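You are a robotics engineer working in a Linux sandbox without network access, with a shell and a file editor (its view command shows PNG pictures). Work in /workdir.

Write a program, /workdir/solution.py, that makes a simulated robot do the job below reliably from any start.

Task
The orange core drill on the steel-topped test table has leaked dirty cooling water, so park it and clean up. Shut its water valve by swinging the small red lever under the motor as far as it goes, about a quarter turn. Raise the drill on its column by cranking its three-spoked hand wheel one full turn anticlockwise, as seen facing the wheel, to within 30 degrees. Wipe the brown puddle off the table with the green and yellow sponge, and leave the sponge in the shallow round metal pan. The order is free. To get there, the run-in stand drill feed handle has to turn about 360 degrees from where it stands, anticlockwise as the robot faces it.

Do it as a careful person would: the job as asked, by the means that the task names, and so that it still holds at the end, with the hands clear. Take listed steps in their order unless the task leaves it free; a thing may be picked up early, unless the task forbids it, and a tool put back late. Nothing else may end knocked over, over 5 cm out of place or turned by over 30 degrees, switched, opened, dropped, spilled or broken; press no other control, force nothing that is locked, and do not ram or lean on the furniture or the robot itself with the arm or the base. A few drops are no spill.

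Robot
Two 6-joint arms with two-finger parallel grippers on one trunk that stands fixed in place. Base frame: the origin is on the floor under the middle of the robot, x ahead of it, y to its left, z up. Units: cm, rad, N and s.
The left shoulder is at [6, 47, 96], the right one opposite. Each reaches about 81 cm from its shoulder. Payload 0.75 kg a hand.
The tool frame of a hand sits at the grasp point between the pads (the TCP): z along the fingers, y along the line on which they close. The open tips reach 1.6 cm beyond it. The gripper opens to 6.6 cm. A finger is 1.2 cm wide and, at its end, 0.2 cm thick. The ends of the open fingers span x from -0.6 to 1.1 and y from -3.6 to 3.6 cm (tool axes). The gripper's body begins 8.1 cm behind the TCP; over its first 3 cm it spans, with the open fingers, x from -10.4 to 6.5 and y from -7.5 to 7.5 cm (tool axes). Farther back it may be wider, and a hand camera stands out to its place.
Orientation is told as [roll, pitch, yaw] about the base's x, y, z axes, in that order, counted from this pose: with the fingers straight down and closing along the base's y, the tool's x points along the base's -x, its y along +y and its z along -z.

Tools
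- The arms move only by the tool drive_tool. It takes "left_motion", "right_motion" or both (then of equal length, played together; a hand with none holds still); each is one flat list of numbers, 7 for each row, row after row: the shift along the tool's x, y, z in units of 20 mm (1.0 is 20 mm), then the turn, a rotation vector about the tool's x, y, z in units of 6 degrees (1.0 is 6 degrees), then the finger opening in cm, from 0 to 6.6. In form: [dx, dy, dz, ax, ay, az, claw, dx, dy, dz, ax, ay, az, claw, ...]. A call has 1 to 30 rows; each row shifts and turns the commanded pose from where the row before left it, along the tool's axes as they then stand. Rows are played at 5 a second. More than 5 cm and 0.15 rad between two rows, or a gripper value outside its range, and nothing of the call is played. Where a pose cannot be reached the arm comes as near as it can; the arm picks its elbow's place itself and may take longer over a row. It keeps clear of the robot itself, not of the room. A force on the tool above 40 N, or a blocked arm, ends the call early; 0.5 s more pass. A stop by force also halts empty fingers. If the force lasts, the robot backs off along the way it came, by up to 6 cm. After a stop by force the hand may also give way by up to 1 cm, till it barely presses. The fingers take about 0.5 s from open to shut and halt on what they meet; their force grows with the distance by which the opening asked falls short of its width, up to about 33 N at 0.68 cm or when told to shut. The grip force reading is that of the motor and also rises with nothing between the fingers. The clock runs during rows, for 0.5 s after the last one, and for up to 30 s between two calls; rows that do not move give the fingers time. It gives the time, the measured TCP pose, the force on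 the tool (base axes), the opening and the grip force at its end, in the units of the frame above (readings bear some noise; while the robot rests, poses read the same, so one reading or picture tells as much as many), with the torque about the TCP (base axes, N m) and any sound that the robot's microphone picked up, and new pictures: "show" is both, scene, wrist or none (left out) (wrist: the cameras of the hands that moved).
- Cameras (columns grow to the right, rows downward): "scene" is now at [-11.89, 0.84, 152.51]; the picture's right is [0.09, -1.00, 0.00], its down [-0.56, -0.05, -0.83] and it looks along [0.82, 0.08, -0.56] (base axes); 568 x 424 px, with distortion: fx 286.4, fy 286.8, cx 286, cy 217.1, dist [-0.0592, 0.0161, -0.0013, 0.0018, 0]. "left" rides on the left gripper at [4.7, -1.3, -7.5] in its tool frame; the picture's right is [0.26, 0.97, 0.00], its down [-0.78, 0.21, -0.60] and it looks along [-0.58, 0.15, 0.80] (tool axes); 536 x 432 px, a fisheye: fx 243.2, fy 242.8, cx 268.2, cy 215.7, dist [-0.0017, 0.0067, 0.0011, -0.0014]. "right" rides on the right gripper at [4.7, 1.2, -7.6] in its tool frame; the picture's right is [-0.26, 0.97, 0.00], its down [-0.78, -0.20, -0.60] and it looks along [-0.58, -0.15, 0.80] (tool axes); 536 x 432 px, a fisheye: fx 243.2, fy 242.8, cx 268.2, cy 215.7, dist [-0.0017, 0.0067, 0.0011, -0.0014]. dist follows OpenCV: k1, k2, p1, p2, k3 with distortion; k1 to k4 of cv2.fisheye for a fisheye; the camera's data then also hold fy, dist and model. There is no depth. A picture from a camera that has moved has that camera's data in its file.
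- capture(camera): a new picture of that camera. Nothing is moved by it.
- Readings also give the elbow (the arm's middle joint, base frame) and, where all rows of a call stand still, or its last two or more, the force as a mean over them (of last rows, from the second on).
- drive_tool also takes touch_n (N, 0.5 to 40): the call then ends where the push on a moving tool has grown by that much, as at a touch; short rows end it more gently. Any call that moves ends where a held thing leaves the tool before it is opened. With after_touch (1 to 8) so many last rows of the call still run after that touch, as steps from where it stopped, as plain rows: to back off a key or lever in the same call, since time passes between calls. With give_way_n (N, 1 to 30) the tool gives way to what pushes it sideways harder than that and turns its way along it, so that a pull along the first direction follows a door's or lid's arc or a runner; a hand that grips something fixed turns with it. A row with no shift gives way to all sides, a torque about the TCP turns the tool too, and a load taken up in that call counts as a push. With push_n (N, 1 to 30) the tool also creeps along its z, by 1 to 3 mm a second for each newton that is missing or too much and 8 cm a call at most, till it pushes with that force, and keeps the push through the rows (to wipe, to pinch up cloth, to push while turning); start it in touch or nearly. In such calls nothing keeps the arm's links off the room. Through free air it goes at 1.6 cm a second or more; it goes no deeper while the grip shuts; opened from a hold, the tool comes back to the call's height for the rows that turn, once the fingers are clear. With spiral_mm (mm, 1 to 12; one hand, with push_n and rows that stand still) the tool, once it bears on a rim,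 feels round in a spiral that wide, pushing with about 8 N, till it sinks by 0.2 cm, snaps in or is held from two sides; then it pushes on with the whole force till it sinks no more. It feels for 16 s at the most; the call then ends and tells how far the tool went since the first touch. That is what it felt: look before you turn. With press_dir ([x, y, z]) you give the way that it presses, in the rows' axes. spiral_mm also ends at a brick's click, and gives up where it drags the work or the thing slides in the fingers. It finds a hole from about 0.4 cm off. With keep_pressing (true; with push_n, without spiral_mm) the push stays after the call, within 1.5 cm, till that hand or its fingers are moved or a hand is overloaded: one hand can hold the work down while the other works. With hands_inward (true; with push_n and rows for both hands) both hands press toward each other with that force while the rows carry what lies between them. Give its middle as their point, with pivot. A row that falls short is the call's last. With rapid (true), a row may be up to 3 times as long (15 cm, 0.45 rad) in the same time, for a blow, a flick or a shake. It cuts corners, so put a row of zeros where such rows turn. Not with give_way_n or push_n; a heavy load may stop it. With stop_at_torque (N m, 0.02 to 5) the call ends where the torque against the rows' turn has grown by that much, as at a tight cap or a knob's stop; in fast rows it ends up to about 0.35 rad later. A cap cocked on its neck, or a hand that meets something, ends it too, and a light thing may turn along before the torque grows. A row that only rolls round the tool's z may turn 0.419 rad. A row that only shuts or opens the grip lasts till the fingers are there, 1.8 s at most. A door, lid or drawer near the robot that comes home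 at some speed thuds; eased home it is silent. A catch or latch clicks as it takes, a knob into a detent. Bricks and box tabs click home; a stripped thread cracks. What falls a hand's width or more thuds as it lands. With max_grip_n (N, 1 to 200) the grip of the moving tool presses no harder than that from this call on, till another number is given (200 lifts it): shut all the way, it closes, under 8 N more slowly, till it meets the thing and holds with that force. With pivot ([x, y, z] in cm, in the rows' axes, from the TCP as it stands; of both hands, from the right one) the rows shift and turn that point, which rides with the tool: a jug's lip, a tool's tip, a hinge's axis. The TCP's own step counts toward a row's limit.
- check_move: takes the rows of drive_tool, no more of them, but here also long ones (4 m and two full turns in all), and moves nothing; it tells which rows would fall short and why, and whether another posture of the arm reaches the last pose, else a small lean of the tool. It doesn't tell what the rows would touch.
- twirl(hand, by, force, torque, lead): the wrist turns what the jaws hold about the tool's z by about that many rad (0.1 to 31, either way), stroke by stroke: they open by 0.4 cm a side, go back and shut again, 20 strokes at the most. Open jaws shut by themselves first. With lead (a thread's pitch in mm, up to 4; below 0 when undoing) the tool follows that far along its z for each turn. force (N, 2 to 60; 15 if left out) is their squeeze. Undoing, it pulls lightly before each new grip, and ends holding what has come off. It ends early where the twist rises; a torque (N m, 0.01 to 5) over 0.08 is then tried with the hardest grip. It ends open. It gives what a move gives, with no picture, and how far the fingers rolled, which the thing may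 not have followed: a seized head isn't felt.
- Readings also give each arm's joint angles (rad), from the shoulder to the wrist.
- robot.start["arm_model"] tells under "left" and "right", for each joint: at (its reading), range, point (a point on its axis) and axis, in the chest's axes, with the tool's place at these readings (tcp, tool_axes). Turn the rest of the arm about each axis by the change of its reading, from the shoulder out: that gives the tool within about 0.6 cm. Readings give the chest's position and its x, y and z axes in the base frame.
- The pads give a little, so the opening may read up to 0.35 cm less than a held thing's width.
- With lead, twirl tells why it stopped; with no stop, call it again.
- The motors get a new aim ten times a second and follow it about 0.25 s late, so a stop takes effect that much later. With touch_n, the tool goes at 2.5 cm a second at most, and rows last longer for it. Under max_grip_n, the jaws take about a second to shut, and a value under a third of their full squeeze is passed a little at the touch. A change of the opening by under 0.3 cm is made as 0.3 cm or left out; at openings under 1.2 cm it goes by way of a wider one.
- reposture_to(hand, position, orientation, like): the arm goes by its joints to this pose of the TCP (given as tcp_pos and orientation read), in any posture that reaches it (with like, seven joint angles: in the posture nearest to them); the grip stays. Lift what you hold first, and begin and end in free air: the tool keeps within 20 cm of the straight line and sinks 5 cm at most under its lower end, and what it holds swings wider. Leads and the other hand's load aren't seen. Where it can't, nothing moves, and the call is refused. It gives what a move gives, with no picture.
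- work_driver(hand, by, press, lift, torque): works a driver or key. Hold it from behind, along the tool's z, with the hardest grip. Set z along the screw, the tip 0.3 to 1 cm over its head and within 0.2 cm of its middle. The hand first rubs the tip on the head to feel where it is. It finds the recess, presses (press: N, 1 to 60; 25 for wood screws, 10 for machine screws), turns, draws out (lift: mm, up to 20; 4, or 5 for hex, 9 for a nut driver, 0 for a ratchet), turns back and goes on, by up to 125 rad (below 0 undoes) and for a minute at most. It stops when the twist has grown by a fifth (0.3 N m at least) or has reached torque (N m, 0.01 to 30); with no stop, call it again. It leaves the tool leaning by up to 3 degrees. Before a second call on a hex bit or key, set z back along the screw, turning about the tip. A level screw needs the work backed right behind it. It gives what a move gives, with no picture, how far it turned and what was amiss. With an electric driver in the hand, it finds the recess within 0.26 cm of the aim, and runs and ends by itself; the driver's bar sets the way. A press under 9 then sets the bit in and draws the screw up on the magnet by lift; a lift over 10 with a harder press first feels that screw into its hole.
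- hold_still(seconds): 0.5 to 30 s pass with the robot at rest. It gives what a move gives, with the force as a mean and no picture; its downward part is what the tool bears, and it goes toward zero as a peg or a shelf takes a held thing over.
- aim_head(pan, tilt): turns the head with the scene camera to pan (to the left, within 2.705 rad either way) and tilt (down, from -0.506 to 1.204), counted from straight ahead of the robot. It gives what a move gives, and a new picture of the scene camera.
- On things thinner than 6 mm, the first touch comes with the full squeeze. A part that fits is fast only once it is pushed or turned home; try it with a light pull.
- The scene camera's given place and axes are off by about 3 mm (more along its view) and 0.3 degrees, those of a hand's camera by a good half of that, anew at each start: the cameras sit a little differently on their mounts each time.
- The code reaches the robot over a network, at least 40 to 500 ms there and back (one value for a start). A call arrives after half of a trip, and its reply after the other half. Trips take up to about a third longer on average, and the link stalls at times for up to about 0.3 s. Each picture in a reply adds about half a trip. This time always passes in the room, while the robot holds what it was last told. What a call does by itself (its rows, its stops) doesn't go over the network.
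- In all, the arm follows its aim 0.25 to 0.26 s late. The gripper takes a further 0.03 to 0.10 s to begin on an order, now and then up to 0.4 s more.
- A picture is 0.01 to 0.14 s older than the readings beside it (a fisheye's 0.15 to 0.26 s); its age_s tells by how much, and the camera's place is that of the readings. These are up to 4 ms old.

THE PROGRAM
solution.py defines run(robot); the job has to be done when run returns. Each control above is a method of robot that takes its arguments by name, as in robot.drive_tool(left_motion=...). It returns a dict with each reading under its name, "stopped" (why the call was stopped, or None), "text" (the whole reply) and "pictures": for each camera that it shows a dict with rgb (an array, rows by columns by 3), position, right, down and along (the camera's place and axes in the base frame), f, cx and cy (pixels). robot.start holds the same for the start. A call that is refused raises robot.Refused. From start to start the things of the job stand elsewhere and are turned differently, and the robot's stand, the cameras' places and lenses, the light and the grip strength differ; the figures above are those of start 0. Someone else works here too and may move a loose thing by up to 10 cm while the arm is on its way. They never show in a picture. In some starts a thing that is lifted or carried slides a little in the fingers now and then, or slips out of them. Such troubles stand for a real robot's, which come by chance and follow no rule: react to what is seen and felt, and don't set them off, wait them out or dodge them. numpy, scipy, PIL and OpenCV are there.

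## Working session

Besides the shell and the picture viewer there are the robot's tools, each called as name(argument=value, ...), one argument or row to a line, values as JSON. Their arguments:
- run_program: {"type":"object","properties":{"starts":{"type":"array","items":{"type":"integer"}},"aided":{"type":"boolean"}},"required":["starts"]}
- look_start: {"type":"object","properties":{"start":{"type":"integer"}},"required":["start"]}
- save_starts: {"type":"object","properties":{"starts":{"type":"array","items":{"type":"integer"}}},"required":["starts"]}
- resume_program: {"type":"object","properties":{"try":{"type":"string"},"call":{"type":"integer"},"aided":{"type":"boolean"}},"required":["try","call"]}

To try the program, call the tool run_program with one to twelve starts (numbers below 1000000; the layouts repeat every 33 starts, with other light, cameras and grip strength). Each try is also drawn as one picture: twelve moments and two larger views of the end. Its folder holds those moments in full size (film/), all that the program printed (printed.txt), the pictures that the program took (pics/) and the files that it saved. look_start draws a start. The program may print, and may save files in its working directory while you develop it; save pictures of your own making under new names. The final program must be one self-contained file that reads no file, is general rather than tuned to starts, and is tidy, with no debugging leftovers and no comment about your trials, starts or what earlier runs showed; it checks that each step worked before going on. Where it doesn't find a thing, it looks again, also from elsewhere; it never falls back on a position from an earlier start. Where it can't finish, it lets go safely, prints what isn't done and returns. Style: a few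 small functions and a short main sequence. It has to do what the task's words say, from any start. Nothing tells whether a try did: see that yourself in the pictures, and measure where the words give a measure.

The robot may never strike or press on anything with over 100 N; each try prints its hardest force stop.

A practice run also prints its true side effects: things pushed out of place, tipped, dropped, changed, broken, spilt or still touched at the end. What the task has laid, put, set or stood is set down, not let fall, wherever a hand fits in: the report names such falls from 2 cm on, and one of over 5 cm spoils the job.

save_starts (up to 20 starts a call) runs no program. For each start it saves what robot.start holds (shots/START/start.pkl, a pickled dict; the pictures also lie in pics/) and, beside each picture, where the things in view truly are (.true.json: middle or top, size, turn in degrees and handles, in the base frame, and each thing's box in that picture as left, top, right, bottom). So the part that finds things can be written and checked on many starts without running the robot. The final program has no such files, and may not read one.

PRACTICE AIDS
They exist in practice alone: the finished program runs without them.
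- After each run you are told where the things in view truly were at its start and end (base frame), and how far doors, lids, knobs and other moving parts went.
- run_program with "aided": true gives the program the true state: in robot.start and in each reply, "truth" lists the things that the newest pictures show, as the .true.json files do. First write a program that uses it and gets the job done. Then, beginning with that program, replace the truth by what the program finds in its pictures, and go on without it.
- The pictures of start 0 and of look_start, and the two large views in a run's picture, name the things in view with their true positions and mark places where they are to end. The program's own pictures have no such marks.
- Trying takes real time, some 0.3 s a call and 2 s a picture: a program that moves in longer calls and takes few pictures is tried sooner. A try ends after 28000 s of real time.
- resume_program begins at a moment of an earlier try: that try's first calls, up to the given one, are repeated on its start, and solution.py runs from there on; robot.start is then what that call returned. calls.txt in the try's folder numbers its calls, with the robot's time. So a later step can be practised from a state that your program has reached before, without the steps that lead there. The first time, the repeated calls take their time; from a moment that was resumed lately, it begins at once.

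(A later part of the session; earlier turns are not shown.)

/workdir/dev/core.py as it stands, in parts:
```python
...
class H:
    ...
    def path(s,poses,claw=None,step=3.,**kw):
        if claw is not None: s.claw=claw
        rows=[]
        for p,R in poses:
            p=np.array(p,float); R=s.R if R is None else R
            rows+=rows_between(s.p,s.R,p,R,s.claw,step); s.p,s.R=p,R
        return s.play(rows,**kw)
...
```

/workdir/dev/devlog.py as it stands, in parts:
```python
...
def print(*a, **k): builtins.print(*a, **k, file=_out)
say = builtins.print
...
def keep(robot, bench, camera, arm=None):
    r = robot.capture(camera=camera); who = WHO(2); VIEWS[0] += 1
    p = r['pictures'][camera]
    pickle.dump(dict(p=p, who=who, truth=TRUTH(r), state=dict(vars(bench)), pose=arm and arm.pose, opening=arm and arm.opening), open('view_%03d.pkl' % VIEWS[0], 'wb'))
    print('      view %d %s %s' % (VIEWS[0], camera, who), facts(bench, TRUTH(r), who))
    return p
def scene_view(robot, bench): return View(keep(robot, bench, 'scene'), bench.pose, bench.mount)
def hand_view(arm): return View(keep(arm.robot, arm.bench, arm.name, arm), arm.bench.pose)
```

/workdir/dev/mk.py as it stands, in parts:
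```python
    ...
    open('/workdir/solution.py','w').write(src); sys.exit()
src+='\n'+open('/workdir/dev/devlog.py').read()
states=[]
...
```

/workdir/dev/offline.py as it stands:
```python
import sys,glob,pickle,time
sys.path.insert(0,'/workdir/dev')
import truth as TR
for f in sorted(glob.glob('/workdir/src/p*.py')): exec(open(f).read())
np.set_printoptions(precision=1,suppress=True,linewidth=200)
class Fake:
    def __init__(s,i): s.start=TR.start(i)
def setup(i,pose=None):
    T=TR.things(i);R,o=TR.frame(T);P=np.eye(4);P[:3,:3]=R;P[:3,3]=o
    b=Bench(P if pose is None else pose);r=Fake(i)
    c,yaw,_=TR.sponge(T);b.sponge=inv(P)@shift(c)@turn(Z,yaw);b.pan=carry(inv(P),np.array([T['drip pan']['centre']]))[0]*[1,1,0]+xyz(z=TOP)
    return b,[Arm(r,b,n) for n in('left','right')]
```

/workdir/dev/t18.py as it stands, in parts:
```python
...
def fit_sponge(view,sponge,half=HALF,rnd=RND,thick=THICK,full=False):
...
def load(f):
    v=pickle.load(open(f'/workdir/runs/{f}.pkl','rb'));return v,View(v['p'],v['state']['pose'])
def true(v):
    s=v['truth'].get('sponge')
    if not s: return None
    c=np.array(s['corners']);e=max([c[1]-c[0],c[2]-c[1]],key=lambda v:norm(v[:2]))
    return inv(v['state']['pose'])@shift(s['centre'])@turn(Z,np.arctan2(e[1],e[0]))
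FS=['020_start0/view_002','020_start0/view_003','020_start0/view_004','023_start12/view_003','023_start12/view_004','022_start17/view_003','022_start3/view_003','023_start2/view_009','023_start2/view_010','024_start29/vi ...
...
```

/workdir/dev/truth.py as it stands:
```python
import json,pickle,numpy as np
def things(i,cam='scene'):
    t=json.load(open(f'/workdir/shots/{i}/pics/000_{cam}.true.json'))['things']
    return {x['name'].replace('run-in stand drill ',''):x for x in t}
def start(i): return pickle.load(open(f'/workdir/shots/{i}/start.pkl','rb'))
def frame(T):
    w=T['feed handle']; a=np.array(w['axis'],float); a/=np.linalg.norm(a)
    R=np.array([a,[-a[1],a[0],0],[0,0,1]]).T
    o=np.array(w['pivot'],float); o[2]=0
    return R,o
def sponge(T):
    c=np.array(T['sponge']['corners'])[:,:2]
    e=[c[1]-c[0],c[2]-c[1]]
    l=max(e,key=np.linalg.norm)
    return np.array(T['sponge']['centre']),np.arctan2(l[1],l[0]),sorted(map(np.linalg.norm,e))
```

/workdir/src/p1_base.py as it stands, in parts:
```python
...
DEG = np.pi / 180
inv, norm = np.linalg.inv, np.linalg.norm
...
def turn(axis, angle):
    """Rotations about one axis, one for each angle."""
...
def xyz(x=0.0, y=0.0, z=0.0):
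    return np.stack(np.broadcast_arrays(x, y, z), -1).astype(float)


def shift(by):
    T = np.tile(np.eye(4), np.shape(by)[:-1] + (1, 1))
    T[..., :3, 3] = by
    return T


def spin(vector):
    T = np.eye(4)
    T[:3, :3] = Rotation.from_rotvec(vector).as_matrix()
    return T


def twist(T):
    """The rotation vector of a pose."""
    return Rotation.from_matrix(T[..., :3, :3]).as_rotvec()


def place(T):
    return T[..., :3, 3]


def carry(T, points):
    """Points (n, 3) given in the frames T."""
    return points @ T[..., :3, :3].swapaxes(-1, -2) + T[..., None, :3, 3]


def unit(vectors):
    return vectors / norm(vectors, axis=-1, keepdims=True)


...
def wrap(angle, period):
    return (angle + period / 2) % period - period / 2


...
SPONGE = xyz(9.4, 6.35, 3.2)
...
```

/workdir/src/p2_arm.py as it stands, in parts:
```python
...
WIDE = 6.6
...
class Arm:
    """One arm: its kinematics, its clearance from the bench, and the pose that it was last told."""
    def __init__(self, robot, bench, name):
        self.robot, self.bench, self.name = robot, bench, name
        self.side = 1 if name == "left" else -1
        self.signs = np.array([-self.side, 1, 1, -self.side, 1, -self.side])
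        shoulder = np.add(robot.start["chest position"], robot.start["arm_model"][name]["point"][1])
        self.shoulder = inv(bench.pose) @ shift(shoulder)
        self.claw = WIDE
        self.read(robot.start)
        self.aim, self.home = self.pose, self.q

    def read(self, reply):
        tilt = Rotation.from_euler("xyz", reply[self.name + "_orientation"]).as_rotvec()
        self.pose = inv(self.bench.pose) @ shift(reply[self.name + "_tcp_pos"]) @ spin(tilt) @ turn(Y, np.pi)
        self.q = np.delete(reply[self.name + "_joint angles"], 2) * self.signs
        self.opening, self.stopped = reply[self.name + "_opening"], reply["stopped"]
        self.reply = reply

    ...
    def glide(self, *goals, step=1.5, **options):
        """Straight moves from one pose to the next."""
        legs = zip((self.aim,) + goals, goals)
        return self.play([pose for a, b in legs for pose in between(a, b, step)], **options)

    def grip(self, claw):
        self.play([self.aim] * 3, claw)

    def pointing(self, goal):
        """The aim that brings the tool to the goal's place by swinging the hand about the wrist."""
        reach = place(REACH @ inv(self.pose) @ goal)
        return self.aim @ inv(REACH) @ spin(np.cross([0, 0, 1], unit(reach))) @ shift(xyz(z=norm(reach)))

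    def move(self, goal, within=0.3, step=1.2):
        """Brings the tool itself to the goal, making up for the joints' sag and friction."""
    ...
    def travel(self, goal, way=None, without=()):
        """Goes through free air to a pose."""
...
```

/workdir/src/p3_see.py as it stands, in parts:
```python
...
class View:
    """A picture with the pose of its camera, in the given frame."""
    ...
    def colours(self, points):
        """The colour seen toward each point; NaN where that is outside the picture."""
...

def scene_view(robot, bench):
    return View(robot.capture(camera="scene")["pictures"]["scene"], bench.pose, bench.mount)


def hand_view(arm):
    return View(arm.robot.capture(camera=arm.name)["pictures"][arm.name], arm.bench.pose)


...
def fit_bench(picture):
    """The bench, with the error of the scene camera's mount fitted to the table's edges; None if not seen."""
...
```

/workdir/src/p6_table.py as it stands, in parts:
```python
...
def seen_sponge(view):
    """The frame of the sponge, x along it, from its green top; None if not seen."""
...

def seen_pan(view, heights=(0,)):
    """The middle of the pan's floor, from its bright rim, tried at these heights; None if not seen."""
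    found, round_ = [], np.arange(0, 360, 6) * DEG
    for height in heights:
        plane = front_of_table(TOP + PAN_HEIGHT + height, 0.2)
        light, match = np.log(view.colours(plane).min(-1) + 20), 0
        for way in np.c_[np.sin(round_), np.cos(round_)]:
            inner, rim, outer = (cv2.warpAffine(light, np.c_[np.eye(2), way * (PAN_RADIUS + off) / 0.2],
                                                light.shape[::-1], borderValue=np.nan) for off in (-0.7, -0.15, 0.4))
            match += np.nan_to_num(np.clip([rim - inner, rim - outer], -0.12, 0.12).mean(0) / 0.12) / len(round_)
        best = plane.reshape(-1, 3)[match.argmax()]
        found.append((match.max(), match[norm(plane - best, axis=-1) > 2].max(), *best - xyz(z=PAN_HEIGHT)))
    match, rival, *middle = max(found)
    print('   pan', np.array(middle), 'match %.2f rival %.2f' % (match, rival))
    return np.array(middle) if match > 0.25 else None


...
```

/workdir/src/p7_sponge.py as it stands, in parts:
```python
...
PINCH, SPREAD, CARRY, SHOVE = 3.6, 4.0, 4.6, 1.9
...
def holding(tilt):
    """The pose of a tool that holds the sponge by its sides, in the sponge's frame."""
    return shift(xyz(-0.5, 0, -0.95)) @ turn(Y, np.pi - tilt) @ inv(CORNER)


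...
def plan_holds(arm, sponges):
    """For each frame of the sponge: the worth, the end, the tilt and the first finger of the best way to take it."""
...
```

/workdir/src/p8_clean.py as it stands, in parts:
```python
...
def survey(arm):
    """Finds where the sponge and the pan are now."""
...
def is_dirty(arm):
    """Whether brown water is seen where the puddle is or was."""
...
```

View /workdir/pics/m.png

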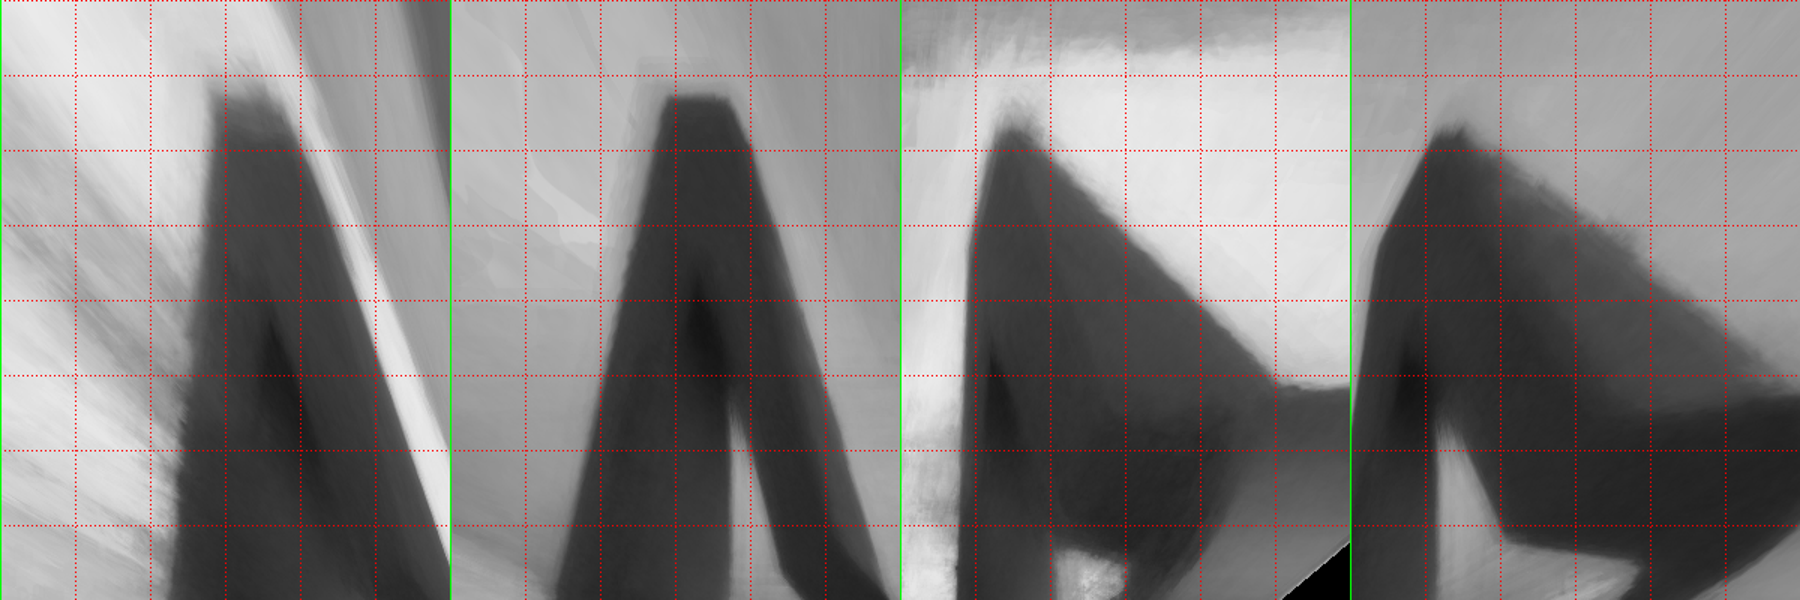

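```bash
cd /workdir; cat > dev/t21.py <<'E'
import sys;sys.path.insert(0,'/workdir/dev')
from t18 import *
def fit_outline(view, pose, edges, shade, leeway, reaches, full=False):
    starts, ends = np.moveaxis(edges, 1, 0)
    points, along = np.vstack(np.linspace(starts, ends, 20)), np.tile(ends - starts, (20, 1))
    eye = place(view.pose)
    def moved(x):
        return pose @ shift(x[:3]) @ spin(x[3:])
    def normals(x):
        return unit(np.cross(carry(moved(x), points) - eye, along @ moved(x)[:3, :3].T))
    def misfit(x):
        return np.r_[(normals(x) * rays).sum(1)[sharp] * view.picture["f"] / 0.7, x / leeway]
    x = np.zeros(6)
    for reach in reaches:
        pixels = np.arange(-reach, reach, 0.25)[:, None, None]
        across = unit(carry(moved(x), points) - eye) + pixels * normals(x) / view.picture["f"]
        level = shade(*np.moveaxis(view.colours(eye + across), -1, 0))
        rise = np.nan_to_num(level[12:] - level[:-12])
        rays, sharp = across[rise.argmax(0) + 6, np.arange(len(points))], rise.max(0) > 1
        fit = least_squares(misfit, x, loss="cauchy", x_scale=leeway)
        x = fit.x
    if full:
        r=np.full(len(points),np.nan);r[sharp]=fit.fun[:-6]*.7
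        return moved(x),r.reshape(20,-1)
    return moved(x), (np.abs(fit.fun[:-6]) < 2).sum() / len(points)
def fingers(P,side):
    # P rows: x at z=1, x at z=-2.5
    E=xyz(P,side*np.array([[-3.35],[-3.35],[3.35],[3.35]]),[1,-2.5])
    flip=np.array([1,0,0,1])==(side>0)
    return np.where(flip[:,None,None],E[:,::-1],E)
P0=np.array([[-.22,-.52],[1.02,2.32],[-.26,-1.06],[.96,2.0]])
light=lambda r,g,b:np.log(r+g+b+40)*4
if __name__=='__main__':
    D=[]
    for i in range(33):
        b,arms=setup(i)
        for a in arms: D.append((a.side,View(a.robot.start['pictures'][a.name],b.pose@a.pose)))
    P=P0.copy()
    for it in range(4):
        O=[];R=[]
        for side,view in D:
            T,r=fit_outline(view,np.eye(4),fingers(P,side),light,np.r_[[.3]*3,[.003]*3],(16,6),True)
            flip=np.array([1,0,0,1])==(side>0)
            O.append(place(T)*[1,side,1]);R.append(np.where(flip,r[::-1],r))
        O=np.array(O);R=np.array(R)
        print('mean',O.mean(0).round(3).tolist(),'sd',O.std(0).round(3).tolist(),'med res',np.nanmedian(abs(R)).round(2),'inl',np.sort((abs(R)<1.4).mean((1,2)))[[0,1,2,5,33]].round(2).tolist())
        M=np.nanmedian(R,0)
        # move the lines: by the residual left over and by the mean shift
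        cam=np.array([4.7,-1.3,-7.6]);E=xyz(P,np.array([[-3.35],[-3.35],[3.35],[3.35]]),[1,-2.5])
        for k in range(4):
            c=np.polyfit(np.linspace(0,1,20),M[:,k],1);n=unit(np.cross(E[k,0]-cam,E[k,1]-E[k,0]));n*=np.sign(n[0])*(1 if k%2 else -1)
            for j in(0,1): P[k,j]+=(np.polyval(c,j)/243*norm(E[k,j]-cam)+n@O.mean(0))/n[0]
        print(P.round(3).tolist())
    print(M.T.round(1));print(np.abs(O).max(0).round(2).tolist())
E
python3 dev/t21.py 2>&1 | tail -30
```

```text
mean [0.002, -0.028, 0.165] sd [0.151, 0.122, 0.186] med res 0.26 inl [0.66, 0.8, 0.86, 0.88, 0.94]
[[-0.18, -0.437], [1.132, 2.362], [-0.338, -1.138], [0.979, 2.061]]
mean [-0.004, -0.007, 0.011] sd [0.151, 0.123, 0.182] med res 0.21 inl [0.78, 0.85, 0.88, 0.92, 0.96]
[[-0.163, -0.423], [1.141, 2.359], [-0.355, -1.155], [0.97, 2.063]]
mean [-0.001, -0.0, 0.004] sd [0.151, 0.123, 0.181] med res 0.21 inl [0.72, 0.85, 0.89, 0.92, 0.96]
[[-0.156, -0.429], [1.143, 2.357], [-0.362, -1.156], [0.967, 2.063]]
mean [-0.001, -0.0, 0.004] sd [0.151, 0.123, 0.181] med res 0.21 inl [0.76, 0.85, 0.89, 0.92, 0.96]
[[-0.148, -0.435], [1.145, 2.356], [-0.368, -1.155], [0.969, 2.063]]
[[-0.  -0.1 -0.  -0.  -0.  -0.1 -0.1 -0.1 -0.  -0.  -0.   0.   0.   0.1  0.1  0.1  0.1 -0.   0.1 -0. ]
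 [-0.  -0.   0.   0.   0.   0.  -0.  -0.   0.  -0.   0.   0.  -0.  -0.1 -0.1 -0.  -0.1 -0.   0.  -0.1]
 [ 0.1  0.1  0.   0.1  0.  -0.  -0.  -0.   0.  -0.  -0.1  0.  -0.  -0.  -0.  -0.  -0.1 -0.  -0.  -0. ]
 [-0.1 -0.1 -0.1 -0.1  0.   0.2  0.2  0.2  0.1  0.1  0.1  0.   0.  -0.  -0.  -0.  -0.  -0.1 -0.1 -0.1]]
[0.4, 0.27, 0.42]
```

```bash
cd /workdir; cat > dev/t22.py <<'E'
import sys;sys.path.insert(0,'/workdir/dev')
from t21 import *
P=np.array([[-0.16,-0.43],[1.14,2.36],[-0.36,-1.16],[0.97,2.06]])
A=[];W=[]
for i in range(0,33):
    b,arms=setup(i)
    c=np.array(TR.things(i)['sponge']['corners'])[:,:2];W.append(sorted(norm(c-np.roll(c,1,0),axis=1)))
    for a in arms:
        view=View(a.robot.start['pictures'][a.name],b.pose@a.pose)
        T,_=fit_outline(view,np.eye(4),fingers(P,a.side),light,np.r_[[.3]*3,[.003]*3],(16,6));view.pose=inv(T)@view.pose
        xx=np.arange(2,-1.5,-.01)[:,None]
        A.append(np.hstack([view.colours(xyz(*np.broadcast_arrays(xx,s*a.side*np.arange(2.5,5,.01)[None,:],1.6))).max(-1) for s in(-1,1)]))
print(np.mean(W,0).round(3).tolist())
M=np.nanmedian(A,0);im=np.uint8(np.dstack([np.nan_to_num(M)]*3))
im[::50,::3]=(255,0,0);im[::3,::50]=(255,0,0);im[:,::250]=(0,255,0)
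Image.fromarray(im).resize((1000,700)).save('/workdir/pics/m.png')
E
python3 dev/t22.py 2>&1 | tail -3
```

```text
[5.984, 5.996, 8.949, 8.967]
```

View /workdir/pics/m.png

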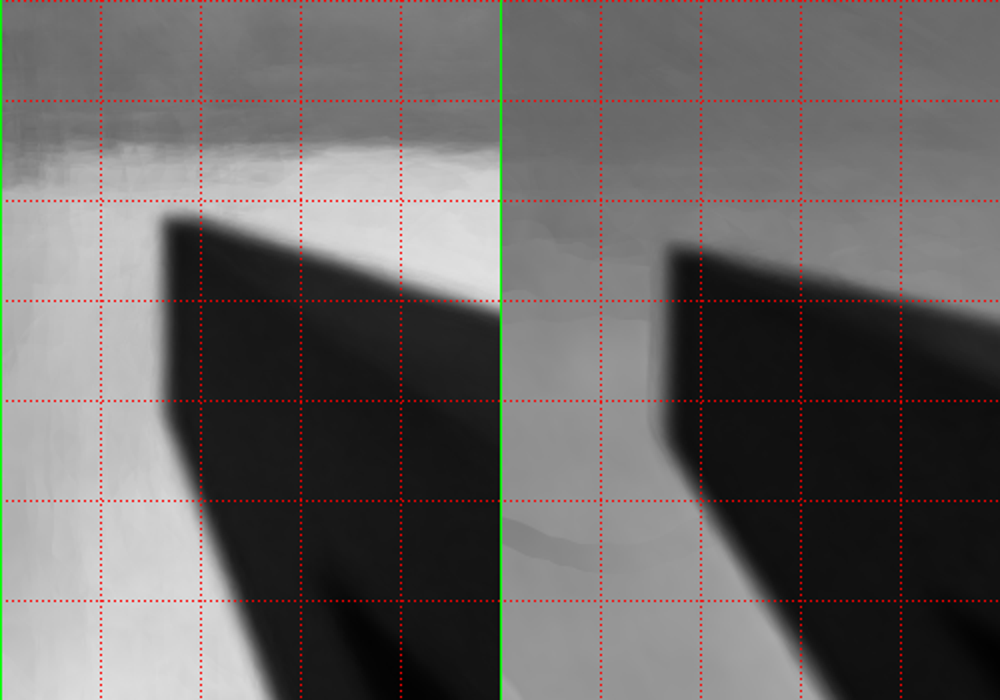

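```bash
cd /workdir; python3 - <<'E'
import re
p='src/p3_see.py';s=open(p).read()
s=s.replace('''def scene_view(robot, bench):''','''def fit_outline(view, pose, edges, shade, leeway, reaches):
    """Moves a frame till its edges (pairs of ends, clockwise as seen) lie where the shade rises most steeply outward.

    Gives the frame and the share of the outline that was found."""
    starts, ends = np.moveaxis(edges, 1, 0)
    points, along = np.vstack(np.linspace(starts, ends, 20)), np.tile(ends - starts, (20, 1))
    eye, focal = place(view.pose), view.picture["f"]

    def moved(x):
        return pose @ shift(x[:3]) @ spin(x[3:])

    def normals(x):
        return unit(np.cross(carry(moved(x), points) - eye, along @ moved(x)[:3, :3].T))

    def misfit(x):
        return np.r_[(normals(x) * rays).sum(1)[sharp] * focal / 0.7, x / leeway]

    x = np.zeros(6)
    for reach in reaches:
        pixels = np.arange(-reach, reach, 0.25)[:, None, None]
        across = unit(carry(moved(x), points) - eye) + pixels * normals(x) / focal
        level = shade(*np.moveaxis(view.colours(eye + across), -1, 0))
        rise = np.nan_to_num(level[12:] - level[:-12])
        rays, sharp = across[rise.argmax(0) + 6, np.arange(len(points))], rise.max(0) > 1
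        fit = least_squares(misfit, x, loss="cauchy", x_scale=leeway)
        x = fit.x
    return moved(x), (np.abs(fit.fun[:-6]) < 2).sum() / len(points)


def fit_mount(picture, tool, side):
    """The error of a hand camera's mount, from where it shows the open fingers."""
    edges = xyz([[-0.43, -0.16], [1.14, 2.36], [-0.36, -1.16], [2.06, 0.97]],
                side * np.array([[-3.35], [-3.35], [3.35], [3.35]]), [[-2.5, 1], [1, -2.5], [1, -2.5], [-2.5, 1]])
    view = View(picture, tool)
    fingers, _ = fit_outline(view, np.eye(4), edges[:, ::side], lambda r, g, b: 4 * np.log(r + g + b + 40),
                             np.repeat([0.3, 0.003], 3), (16, 6))
    return inv(view.pose) @ inv(fingers) @ view.pose


def scene_view(robot, bench):''')
s=s.replace('''["pictures"][arm.name], arm.bench.pose)''','''["pictures"][arm.name], arm.bench.pose, arm.mount)''')
open(p,'w').write(s)
p='src/p2_arm.py';s=open(p).read()
s=s.replace('''        self.aim, self.home = self.pose, self.q
''','''        self.aim, self.home = self.pose, self.q
        self.mount = fit_mount(robot.start["pictures"][name], bench.pose @ self.pose, self.side)
''')
open(p,'w').write(s)
p='src/p6_table.py';s=open(p).read()
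s=s.replace('''def seen_pan(''','''def fit_sponge(view, sponge):
    """The frame of the sponge, tilt included, from the outline of its green layer; None if that is not found."""
    outward = xyz([1, 0, -1, 0], [0, 1, 0, -1])
    in_view = outward @ place(inv(sponge) @ view.pose) > np.abs(outward) @ SPONGE / 2
    sunk = np.where(in_view[:, None], xyz(z=0.7), 0.06 * outward + xyz(z=0.1))
    middles = (outward + xyz(z=1)) * SPONGE / 2 - sunk
    edges = middles[:, None] + np.cross([0, 0, 1], outward)[:, None] * SPONGE * [[0.38], [-0.38]]
    sponge, share = fit_outline(view, sponge, edges[:, ::-1], lambda r, g, b: -np.maximum(g - np.maximum(r, b), 0) / 8,
                                np.repeat([3, 0.1], 3), (25, 12, 6))
    print('   fit %.2f' % share)
    return sponge if share > 0.6 else None


def seen_pan(''')
open(p,'w').write(s)
p='dev/devlog.py';s=open(p).read()
s=s.replace("arm.name, arm), arm.bench.pose)","arm.name, arm), arm.bench.pose, arm.mount)").replace("pose=arm and arm.pose,","pose=arm and arm.pose, mount=arm and arm.mount,")
open(p,'w').write(s)
E
cat > dev/t23.py <<'E'
import sys;sys.path.insert(0,'/workdir/dev')
from offline import *
import offline,io,contextlib
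from t18 import FS,true
from offline import fit_sponge
for f in FS+['025_start27/view_007','025_start12/view_007','025_start13/view_007','025_start0/view_007']:
    v=pickle.load(open(f'/workdir/runs/{f}.pkl','rb'));i=int(f.split('start')[1].split('/')[0])
    b,arms=setup(i);a=arms[0]
    view=View(v['p'],v['state']['pose'],a.mount)
    with contextlib.redirect_stdout(io.StringIO()) as o:
        S=seen_sponge(view)
        if S is not None: F=S
        F0=F;F=fit_sponge(view,F)
    if F is None: print(f,'none',o.getvalue()[-9:-1]);F=F0;continue
    if abs(wrap(twist(F)[2],2*np.pi))>np.pi/2:F=F@turn(Z,np.pi)
    tips=carry(inv(F)@v['pose'],xyz(.85,[-3.32,3.32],1.6));T=true(v)
    print(f,o.getvalue()[-5:-1],place(F).round(2).tolist(),'up',F[:2,2]/DEG,'yaw %.1f'%(wrap(np.arctan2(F[1,0],F[0,0]),np.pi)/DEG),'tips',tips.round(2).tolist())
E
python3 dev/t23.py
```

```text
020_start0/view_002 0.96 [-9.17, 49.65, 73.88] up [ 0.7 -0.8] yaw 12.1 tips [[-3.49, -2.91, 6.72], [-3.44, 3.73, 6.59]]
020_start0/view_003 1.00 [-9.3, 49.66, 73.72] up [ 0.6 -1. ] yaw 12.3 tips [[-3.54, -3.54, 4.62], [-3.43, 3.1, 4.51]]
020_start0/view_004 1.00 [-9.22, 49.68, 73.6] up [ 0.8 -1.6] yaw 12.4 tips [[-2.76, -3.32, 2.96], [-2.7, 3.31, 2.74]]
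023_start12/view_003 0.99 [-8.65, 50.26, 74.2] up [-2.4  0.4] yaw -16.4 tips [[-1.8, -3.36, 6.44], [-1.95, 2.92, 8.6]]
023_start12/view_004 1.00 [-8.55, 50.28, 74.01] up [-3.4  0.6] yaw -16.7 tips [[-0.53, -4.3, 3.7], [-0.71, 1.94, 5.95]]
022_start17/view_003 0.81 [-10.24, 53.71, 73.49] up [-0.2 -0.5] yaw 73.6 tips [[-2.43, 2.4, 2.35], [3.44, -0.69, 2.24]]
022_start3/view_003 0.75 [-6.81, 55.54, 73.33] up [-2.1 -3.1] yaw 87.6 tips [[-1.82, 2.66, 2.59], [3.59, -1.16, 2.14]]
023_start2/view_009 1.00 [-9.73, 58.8, 73.62] up [ 1.1 -0.2] yaw -20.3 tips [[-2.77, -6.38, 6.51], [-2.77, -0.15, 8.81]]
023_start2/view_010 1.00 [-9.63, 58.71, 73.69] up [ 0.6 -0.2] yaw -20.6 tips [[-1.32, -4.65, 3.31], [-1.34, 1.59, 5.56]]
024_start29/view_003 1.00 [-7.91, 51.24, 74.05] up [ 0.7 -3.2] yaw -21.6 tips [[-5.36, -3.0, 10.4], [-5.44, 3.63, 10.13]]
024_start29/view_004 1.00 [-7.86, 51.12, 73.99] up [ 0.3 -2.6] yaw -21.8 tips [[-4.23, -3.11, 8.34], [-4.22, 3.52, 8.1]]
024_start29/view_005 1.00 [-8.01, 51.05, 73.89] up [-0.2 -3.4] yaw -21.5 tips [[-2.98, -3.12, 5.93], [-2.96, 3.51, 5.6]]
024_start29/view_006 1.00 [-8.03, 50.96, 73.9] up [-0.4 -2.8] yaw -21.7 tips [[-2.34, -3.22, 3.76], [-2.27, 3.41, 3.47]]
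025_start0/view_003 1.00 [-9.18, 49.78, 73.82] up [0.7 0.4] yaw 11.8 tips [[-2.11, -0.8, 8.51], [-2.08, 5.56, 6.6]]
025_start0/view_004 0.99 [-9.16, 49.69, 73.78] up [ 0.3 -0.3] yaw 12.0 tips [[-0.56, -2.76, 4.49], [-0.55, 3.57, 2.48]]
025_start0/view_005 1.00 [-9.19, 49.73, 73.7] up [ 0.8 -0.8] yaw 12.3 tips [[-0.52, -2.62, 2.13], [-0.46, 3.71, 0.12]]
025_start0/view_006 1.00 [-9.09, 49.0, 73.75] up [ 0.6 -0.5] yaw 18.8 tips [[-1.59, -3.06, 2.03], [-0.71, 3.21, 0.05]]
025_start12/view_003 0.99 [-8.68, 50.34, 74.23] up [-2.1  0.1] yaw -16.0 tips [[-1.83, -3.09, 6.49], [-1.94, 3.29, 8.34]]
025_start12/view_004 1.00 [-8.64, 50.33, 74.08] up [-2.7  0.9] yaw -16.3 tips [[0.26, -4.08, 2.91], [0.06, 2.27, 4.85]]
025_start12/view_005 0.91 [-8.97, 50.37, 73.99] up [-2.4  0.9] yaw -16.3 tips [[0.25, -4.35, 0.66], [0.08, 1.99, 2.63]]
025_start12/view_006 1.00 [-8.93, 50.46, 74.17] up [-2.4  1.1] yaw -16.3 tips [[0.17, -3.37, 0.28], [-0.07, 2.96, 2.26]]
025_start13/view_003 1.00 [-9.13, 52.7, 73.36] up [ 0.5 -3.5] yaw -58.5 tips [[-2.13, -3.7, 7.11], [-2.32, 2.68, 8.93]]
025_start13/view_004 0.96 [-8.88, 52.36, 73.32] up [ 0.3 -2.3] yaw -58.7 tips [[-0.62, -4.11, 2.11], [-0.91, 2.29, 3.88]]
025_start13/view_005 0.95 [-8.95, 52.4, 73.43] up [ 1.3 -2.2] yaw -59.0 tips [[-0.21, -4.0, 0.01], [-0.38, 2.37, 1.87]]
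025_start13/view_006 0.97 [-8.88, 52.54, 73.41] up [ 1.2 -2.3] yaw -60.6 tips [[-0.81, -3.31, -0.01], [-1.26, 3.06, 1.82]]
025_start27/view_003 1.00 [-10.31, 56.45, 72.95] up [-0.3 -5. ] yaw -59.2 tips [[-3.42, -3.54, 7.04], [-4.03, 2.86, 8.68]]
025_start27/view_004 1.00 [-9.92, 56.0, 73.23] up [-0.6 -3.6] yaw -59.1 tips [[-1.13, -3.78, 1.87], [-0.86, 2.64, 3.55]]
025_start27/view_005 0.99 [-9.92, 55.85, 73.32] up [-0.8 -3.6] yaw -59.7 tips [[-0.85, -3.53, -0.12], [-0.63, 2.9, 1.54]]
025_start27/view_006 0.86 [-9.68, 56.67, 73.33] up [-1.2 -4.3] yaw -72.6 tips [[-0.87, -2.94, -0.15], [-2.32, 3.33, 1.47]]
025_start27/view_007 none fit 0.54
025_start12/view_007 0.81 [-8.86, 50.79, 74.07] up [-3.1  0.9] yaw -18.6 tips [[-0.06, -3.21, -1.12], [-0.54, 3.11, 0.87]]
025_start13/view_007 none fit 0.17
025_start0/view_007 0.84 [-8.81, 48.72, 73.73] up [-0.6 -0.9] yaw 18.2 tips [[-1.98, -3.11, 1.01], [-1.19, 3.17, -0.98]]
```

```bash
cd /workdir; cat > dev/t24.py <<'E'
import sys;sys.path.insert(0,'/workdir/dev')
from offline import *
import offline,io,contextlib
from offline import fit_sponge
for size in([9.4,6.35],[9.6,6.6],[9.6,6.4]):
  offline.SPONGE[:2]=size;R=[]
  for i in range(33):
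    b,arms=setup(i);a=arms[0]
    view=View(a.robot.start['pictures']['left'],b.pose,a.mount)
    with contextlib.redirect_stdout(io.StringIO()) as o:
        S=seen_sponge(view)
        if S is None: continue
        F=fit_sponge(view,S)
    if F is None: continue
    R.append((norm(place(F-view.pose))/norm(place(b.sponge-view.pose)),*(F[:2,2]/DEG)))
  print(size,len(R),np.median(R,0).round(3).tolist(),np.std(R,0).round(3).tolist())
E
python3 dev/t24.py
```

```text
[9.4, 6.35] 11 [1.004, 2.05, -2.298] [0.035, 3.79, 3.014]
[9.6, 6.6] 11 [1.039, 2.315, -1.791] [0.036, 3.552, 2.794]
[9.6, 6.4] 11 [1.025, 1.762, -2.742] [0.037, 3.963, 3.455]
```

```bash
cd /workdir; cat > dev/e16.py <<'E'
def look(arm,felt,tag):
    F=fit_sponge(hand_view(arm),felt)
    if F is None: say(tag,'no fit');return felt
    tips=carry(inv(F)@arm.pose,xyz(.85,[-3.32,3.32],1.6))
    d=inv(felt)@F
    say('%s x %.1f y %.2f h %.2f %.2f yaw %.0f | moved %s turned %s'%(tag,tips[:,0].mean(),tips[:,1].mean(),*(tips[:,2]-1.6),(tips[1,0]-tips[0,0])/6.64/DEG,place(d).round(2).tolist(),(twist(d)/DEG).round()))
    return F
def run(robot):
    bench=fit_bench(robot.start['pictures']['scene'])
    arms=[Arm(robot,bench,n) for n in('left','right')]
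    arm=min(arms,key=lambda a:norm(place(a.shoulder)[:2]-[-15,50]))
    survey(arm);is_dirty(arm)
    w,end,tilt,side=plan_holds(arm,bench.sponge[None])[0]
    say('tilt',tilt/DEG)
    def above(h,e=0): return shift(xyz(y=e))@holding(tilt)@shift(xyz(z=-(h+2.55)/np.cos(tilt)))
    felt=bench.sponge@turn(Z,end)
    arm.travel(felt@above(6))
    S=seen_sponge(hand_view(arm));felt=shift(place(S-felt))@felt@turn(Z,wrap(twist(inv(felt)@S)[Z],np.pi))
    for e in(0,.15,-.15,.3,-.3,.45):
        say('--- e',e)
        felt=look(arm,felt,'far')
        arm.move(felt@above(2.5),.4);felt=look(arm,felt,' 2.5')
        for h in(1,.35):
            arm.glide(arm.pointing(felt@above(h,e)),step=.5);felt=look(arm,felt,'%4.1f'%h)
        for h in(-.8,-2.55):
            arm.glide(arm.pointing(felt@above(h,e)),step=.4);look(arm,felt,'%4.1f'%h)
        arm.grip(PINCH);g=arm.reply[arm.name+'_grip_force'];say('grip',g)
        if g<4.5: break
        arm.grip(WIDE);arm.move(arm.pose@shift(xyz(z=-8)),.8)
        S=seen_sponge(hand_view(arm));felt=shift(place(S-felt))@felt@turn(Z,wrap(twist(inv(felt)@S)[Z],np.pi))
E
python3 dev/mk.py e16.py
```

```text
(no output)
```

run_program(
  starts=[12,27],
  aided=true,
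)

```text
start 12: the program crashed; ended at 33 s after 36 calls; force stops 0; side effects: sponge tipped; sponge was laid on the spill, not wiped over it; picture: runs/026_start12/film.png
truly, at the start (base frame, cm): run-in stand drill water valve middle [68.3, -32.5, 92.1], turned to 80.0 degrees (shut 0.0, open 80.0); run-in stand drill feed handle middle [61.2, -24.2, 108.5], turned to 0.1 degrees (shut 0.0, open 360.0); sponge middle [61.5, 28.3, 73.6]; drip pan middle [46.5, 28.0, 73.5], turned -90.0 degrees; run-in stand drill carriage middle [70.0, -31.3, 110.5], slid to -0.0 (shut 0.0, open 26.0)
truly, at the end (base frame, cm): run-in stand drill water valve middle [68.3, -32.5, 92.1], turned to 80.0 degrees (shut 0.0, open 80.0); run-in stand drill feed handle middle [61.2, -24.2, 108.5], turned to 0.1 degrees (shut 0.0, open 360.0); sponge middle [58.9, 27.5, 75.3]; drip pan middle [46.5, 28.0, 73.5], turned -90.0 degrees; run-in stand power switch middle [68.8, 27.9, 77.8], turned to -0.0 degrees (shut 0.0, open 90.0); run-in stand volts dial middle [68.8, 16.2, 77.8], turned to 0.0 degrees (shut 0.0, open 180.0); run-in stand drill plug middle [74.8, 4.0, 86.0], turned -90.0 degrees; run-in stand drill carriage middle [70.0, -31.3, 110.5], slid to -0.0 (shut 0.0, open 26.0)
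truly, parts that move: run-in stand drill water valve turns from 0 (shut) to 80 (open) degrees: 80 at the start, 80 to 80 on the way, 80 at the end; run-in stand drill feed handle turns from 0 (shut) to 360 (open) degrees: 0.1 at the start, 0.1 to 0.1 on the way, 0.1 at the end; run-in stand drill carriage slides from 0 (shut) to 260 (open) mm: -0 at the start, -0 to -0 on the way, -0 at the end; run-in stand power switch turns from 0 (shut) to 90 (open) degrees: 0 at the start, 0 to 0 on the way, -0 at the end; run-in stand volts dial turns from 0 (shut) to 180 (open) degrees: 0 at the start, 0 to 0 on the way, 0 at the end
tilt 25.0
--- e 0
far x -3.9 y 1.62 h 5.19 5.05 yaw -1 | moved [-0.53, 0.27, 0.69] turned [ 2. -2.  1.]
 2.5 x -2.6 y 0.18 h 2.40 2.49 yaw 0 | moved [-0.26, -0.34, -0.02] turned [-1. -0. -0.]
 1.0 x -2.3 y 0.13 h 0.63 0.79 yaw -0 | moved [-0.11, -0.02, -0.02] turned [-0. -0. -0.]
 0.3 x -2.0 y 0.05 h 0.28 0.42 yaw -0 | moved [0.01, -0.02, -0.09] turned [-0.  0. -0.]
-0.8 x -1.4 y 0.08 h -0.75 -0.70 yaw -0 | moved [-0.06, -0.02, -0.06] turned [ 1. -0.  0.]
-2.5 x -0.4 y 0.02 h -2.34 -2.30 yaw 1 | moved [0.15, -0.07, -0.06] turned [ 0. -1.  1.]
grip 7.4
--- e 0.15
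far x -3.9 y -0.24 h 5.12 5.15 yaw 0 | moved [-0.12, 0.03, 0.16] turned [1. 0. 0.]
 2.5 x -2.7 y 0.07 h 2.70 2.66 yaw -0 | moved [-0.1, -0.02, -0.22] turned [ 0. -0.  0.]
 1.0 x -2.1 y -0.07 h 1.03 1.00 yaw -0 | moved [-0.04, 0.04, -0.1] turned [-0. -0. -0.]
 0.3 x -1.9 y 0.18 h 0.34 0.42 yaw -1 | moved [-0.08, -0.07, 0.01] turned [-0. -0. -0.]
-0.8 x -1.5 y 0.25 h -0.66 -0.81 yaw 0 | moved [0.12, -0.03, -0.02] turned [2. 0. 1.]
-2.5 no fit
grip 7.4
Traceback (most recent call last):
  File "solution.py", line 1110, in run
    S=seen_sponge(hand_view(arm));felt=shift(place(S-felt))@felt@turn(Z,wrap(twist(inv(felt)@S)[Z],np.pi))
                                                   ~^~~~~
TypeError: unsupported operand type(s) for -: 'NoneType' and 'float'

start 27: the program ran to its end; ended at 60 s after 67 calls; force stops 0; side effects: sponge tipped; sponge is still touched; sponge was laid on the spill, not wiped over it; picture: runs/026_start27/film.png
truly, at the start (base frame, cm): run-in stand drill water valve middle [73.3, -32.5, 92.1], turned to 80.0 degrees (shut 0.0, open 80.0); run-in stand drill feed handle middle [66.2, -24.2, 108.5], turned to 0.1 degrees (shut 0.0, open 360.0); sponge middle [65.5, 32.5, 73.6]; drip pan middle [51.5, 28.0, 73.5], turned -90.0 degrees
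truly, at the end (base frame, cm): run-in stand drill water valve middle [73.3, -32.5, 92.1], turned to 80.0 degrees (shut 0.0, open 80.0); run-in stand drill feed handle middle [66.2, -24.2, 108.5], turned to 0.1 degrees (shut 0.0, open 360.0); sponge middle [64.3, 33.8, 75.6]; drip pan middle [51.5, 28.0, 73.5], turned -90.0 degrees; run-in stand power switch middle [73.8, 27.9, 77.8], turned to 0.0 degrees (shut 0.0, open 90.0); run-in stand volts dial middle [73.8, 16.2, 77.8], turned to 0.0 degrees (shut 0.0, open 180.0); run-in stand drill plug middle [79.8, 4.0, 86.0], turned -90.0 degrees; core bit middle [64.8, 20.2, 34.0], turned -101.0 degrees
truly, parts that move: run-in stand drill water valve turns from 0 (shut) to 80 (open) degrees: 80 at the start, 80 to 80 on the way, 80 at the end; run-in stand drill feed handle turns from 0 (shut) to 360 (open) degrees: 0.1 at the start, 0.1 to 0.1 on the way, 0.1 at the end; run-in stand power switch turns from 0 (shut) to 90 (open) degrees: 0 at the start, 0 to 0 on the way, 0 at the end; run-in stand volts dial turns from 0 (shut) to 180 (open) degrees: 0 at the start, 0 to 0 on the way, 0 at the end
tilt 35.0
--- e 0
far x -6.2 y 1.02 h 6.31 5.89 yaw -2 | moved [-0.24, -0.13, 0.72] turned [3. 3. 1.]
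 2.5 x -4.3 y 0.35 h 2.46 2.60 yaw 1 | moved [0.2, -0.17, 0.04] turned [-0.  0. -0.]
 1.0 x -3.2 y -0.38 h 0.93 0.94 yaw 2 | moved [0.25, 0.11, -0.01] turned [-0. -1.  0.]
 0.3 x -2.6 y -0.06 h 0.32 0.41 yaw 1 | moved [-0.02, 0.05, 0.05] turned [ 0.  0. -0.]
-0.8 x -1.8 y 0.01 h -0.94 -0.76 yaw 1 | moved [0.07, 0.03, -0.01] turned [-0.  0. -0.]
-2.5 x -0.6 y 0.06 h -2.60 -2.41 yaw 1 | moved [0.17, 0.07, -0.04] turned [-0.  0. -1.]
grip 8.1
--- e 0.15
far x -2.8 y 0.38 h 4.12 4.30 yaw 1 | moved [0.02, -0.09, 0.29] turned [-0.  1.  2.]
 2.5 x -4.3 y 0.23 h 2.62 2.59 yaw -0 | moved [0.15, -0.33, -0.06] turned [-0. -1. -0.]
 1.0 x -3.6 y -0.60 h 0.65 0.50 yaw 0 | moved [0.31, 0.07, 0.01] turned [ 0. -0.  0.]
 0.3 x -2.5 y 0.12 h 0.31 0.32 yaw -0 | moved [-0.01, 0.28, 0.06] turned [ 0. -0.  0.]
-0.8 x -1.9 y 0.15 h -0.66 -0.76 yaw 0 | moved [0.28, 0.1, 0.03] turned [1. 1. 1.]
-2.5 x -1.3 y -0.12 h -2.05 -2.72 yaw 0 | moved [0.94, 0.4, -0.12] turned [6. 1. 1.]
grip 8.0
--- e -0.15
far x -3.6 y 0.67 h 4.15 4.24 yaw 2 | moved [0.02, -0.04, 0.21] turned [-0.  1.  2.]
 2.5 x -4.2 y 0.09 h 2.78 2.86 yaw -0 | moved [0.2, -0.08, -0.03] turned [0. 0. 0.]
 1.0 x -3.3 y -0.20 h 1.07 1.13 yaw -0 | moved [0.23, -0.08, 0.1] turned [-0. -0. -0.]
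 0.3 x -2.6 y -0.15 h 0.36 0.42 yaw -0 | moved [-0.01, 0.07, -0.04] turned [-0. -0.  0.]
-0.8 x -1.7 y -0.07 h -1.09 -0.56 yaw -7 | moved [0.07, -0.14, 0.16] turned [-4. -0. -7.]
-2.5 x -0.9 y 0.10 h -2.53 -2.43 yaw -6 | moved [0.37, -0.37, -0.13] turned [-0. -0. -6.]
grip 8.9
--- e 0.3
far x -4.7 y 0.37 h 4.13 4.22 yaw -0 | moved [-0.02, -0.02, 0.3] turned [0. 1. 2.]
 2.5 x -4.0 y -0.00 h 2.73 2.75 yaw -0 | moved [0.15, 0.04, -0.13] turned [-0. -0.  0.]
 1.0 x -3.1 y 0.35 h 0.79 0.81 yaw -0 | moved [0.1, 0.09, 0.11] turned [ 0. -0. -0.]
 0.3 x -2.6 y 0.33 h 0.22 0.28 yaw -0 | moved [0.1, -0.0, 0.03] turned [-0. -0. -0.]
-0.8 x -2.2 y 0.28 h -0.51 -0.74 yaw 1 | moved [0.46, 0.17, -0.02] turned [3. 0. 1.]
-2.5 no fit
grip 2.6
```

```bash
cd /workdir; cat > dev/vm.py <<'E'
"""vm.py cols run:view,view ... -> pics/m.png (centre crops of saved views)"""
import sys,pickle,numpy as np,cv2
from PIL import Image
cols=int(sys.argv[1]);ims=[]
for a in sys.argv[2:]:
    run,vs=a.split(':')
    for k in vs.split(','):
        p=pickle.load(open(f'/workdir/runs/{run}/view_{int(k):03d}.pkl','rb'))['p']
        im=(p['rgb'][:270,90:450] if p['model']=='fisheye' else cv2.resize(p['rgb'][190:370,130:370],(360,270))).copy()
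        cv2.putText(im,f'{run} {k}',(2,264),0,0.45,(255,0,0),1);ims.append(im)
while len(ims)%cols: ims.append(ims[0]*0)
Image.fromarray(np.vstack([np.hstack(ims[k:k+cols]) for k in range(0,len(ims),cols)])).save('/workdir/pics/m.png')
E
python3 dev/vm.py 5 026_start12:8,9,15,16,17 026_start27:15,16,23,29,30
```

```text
(no output)
```

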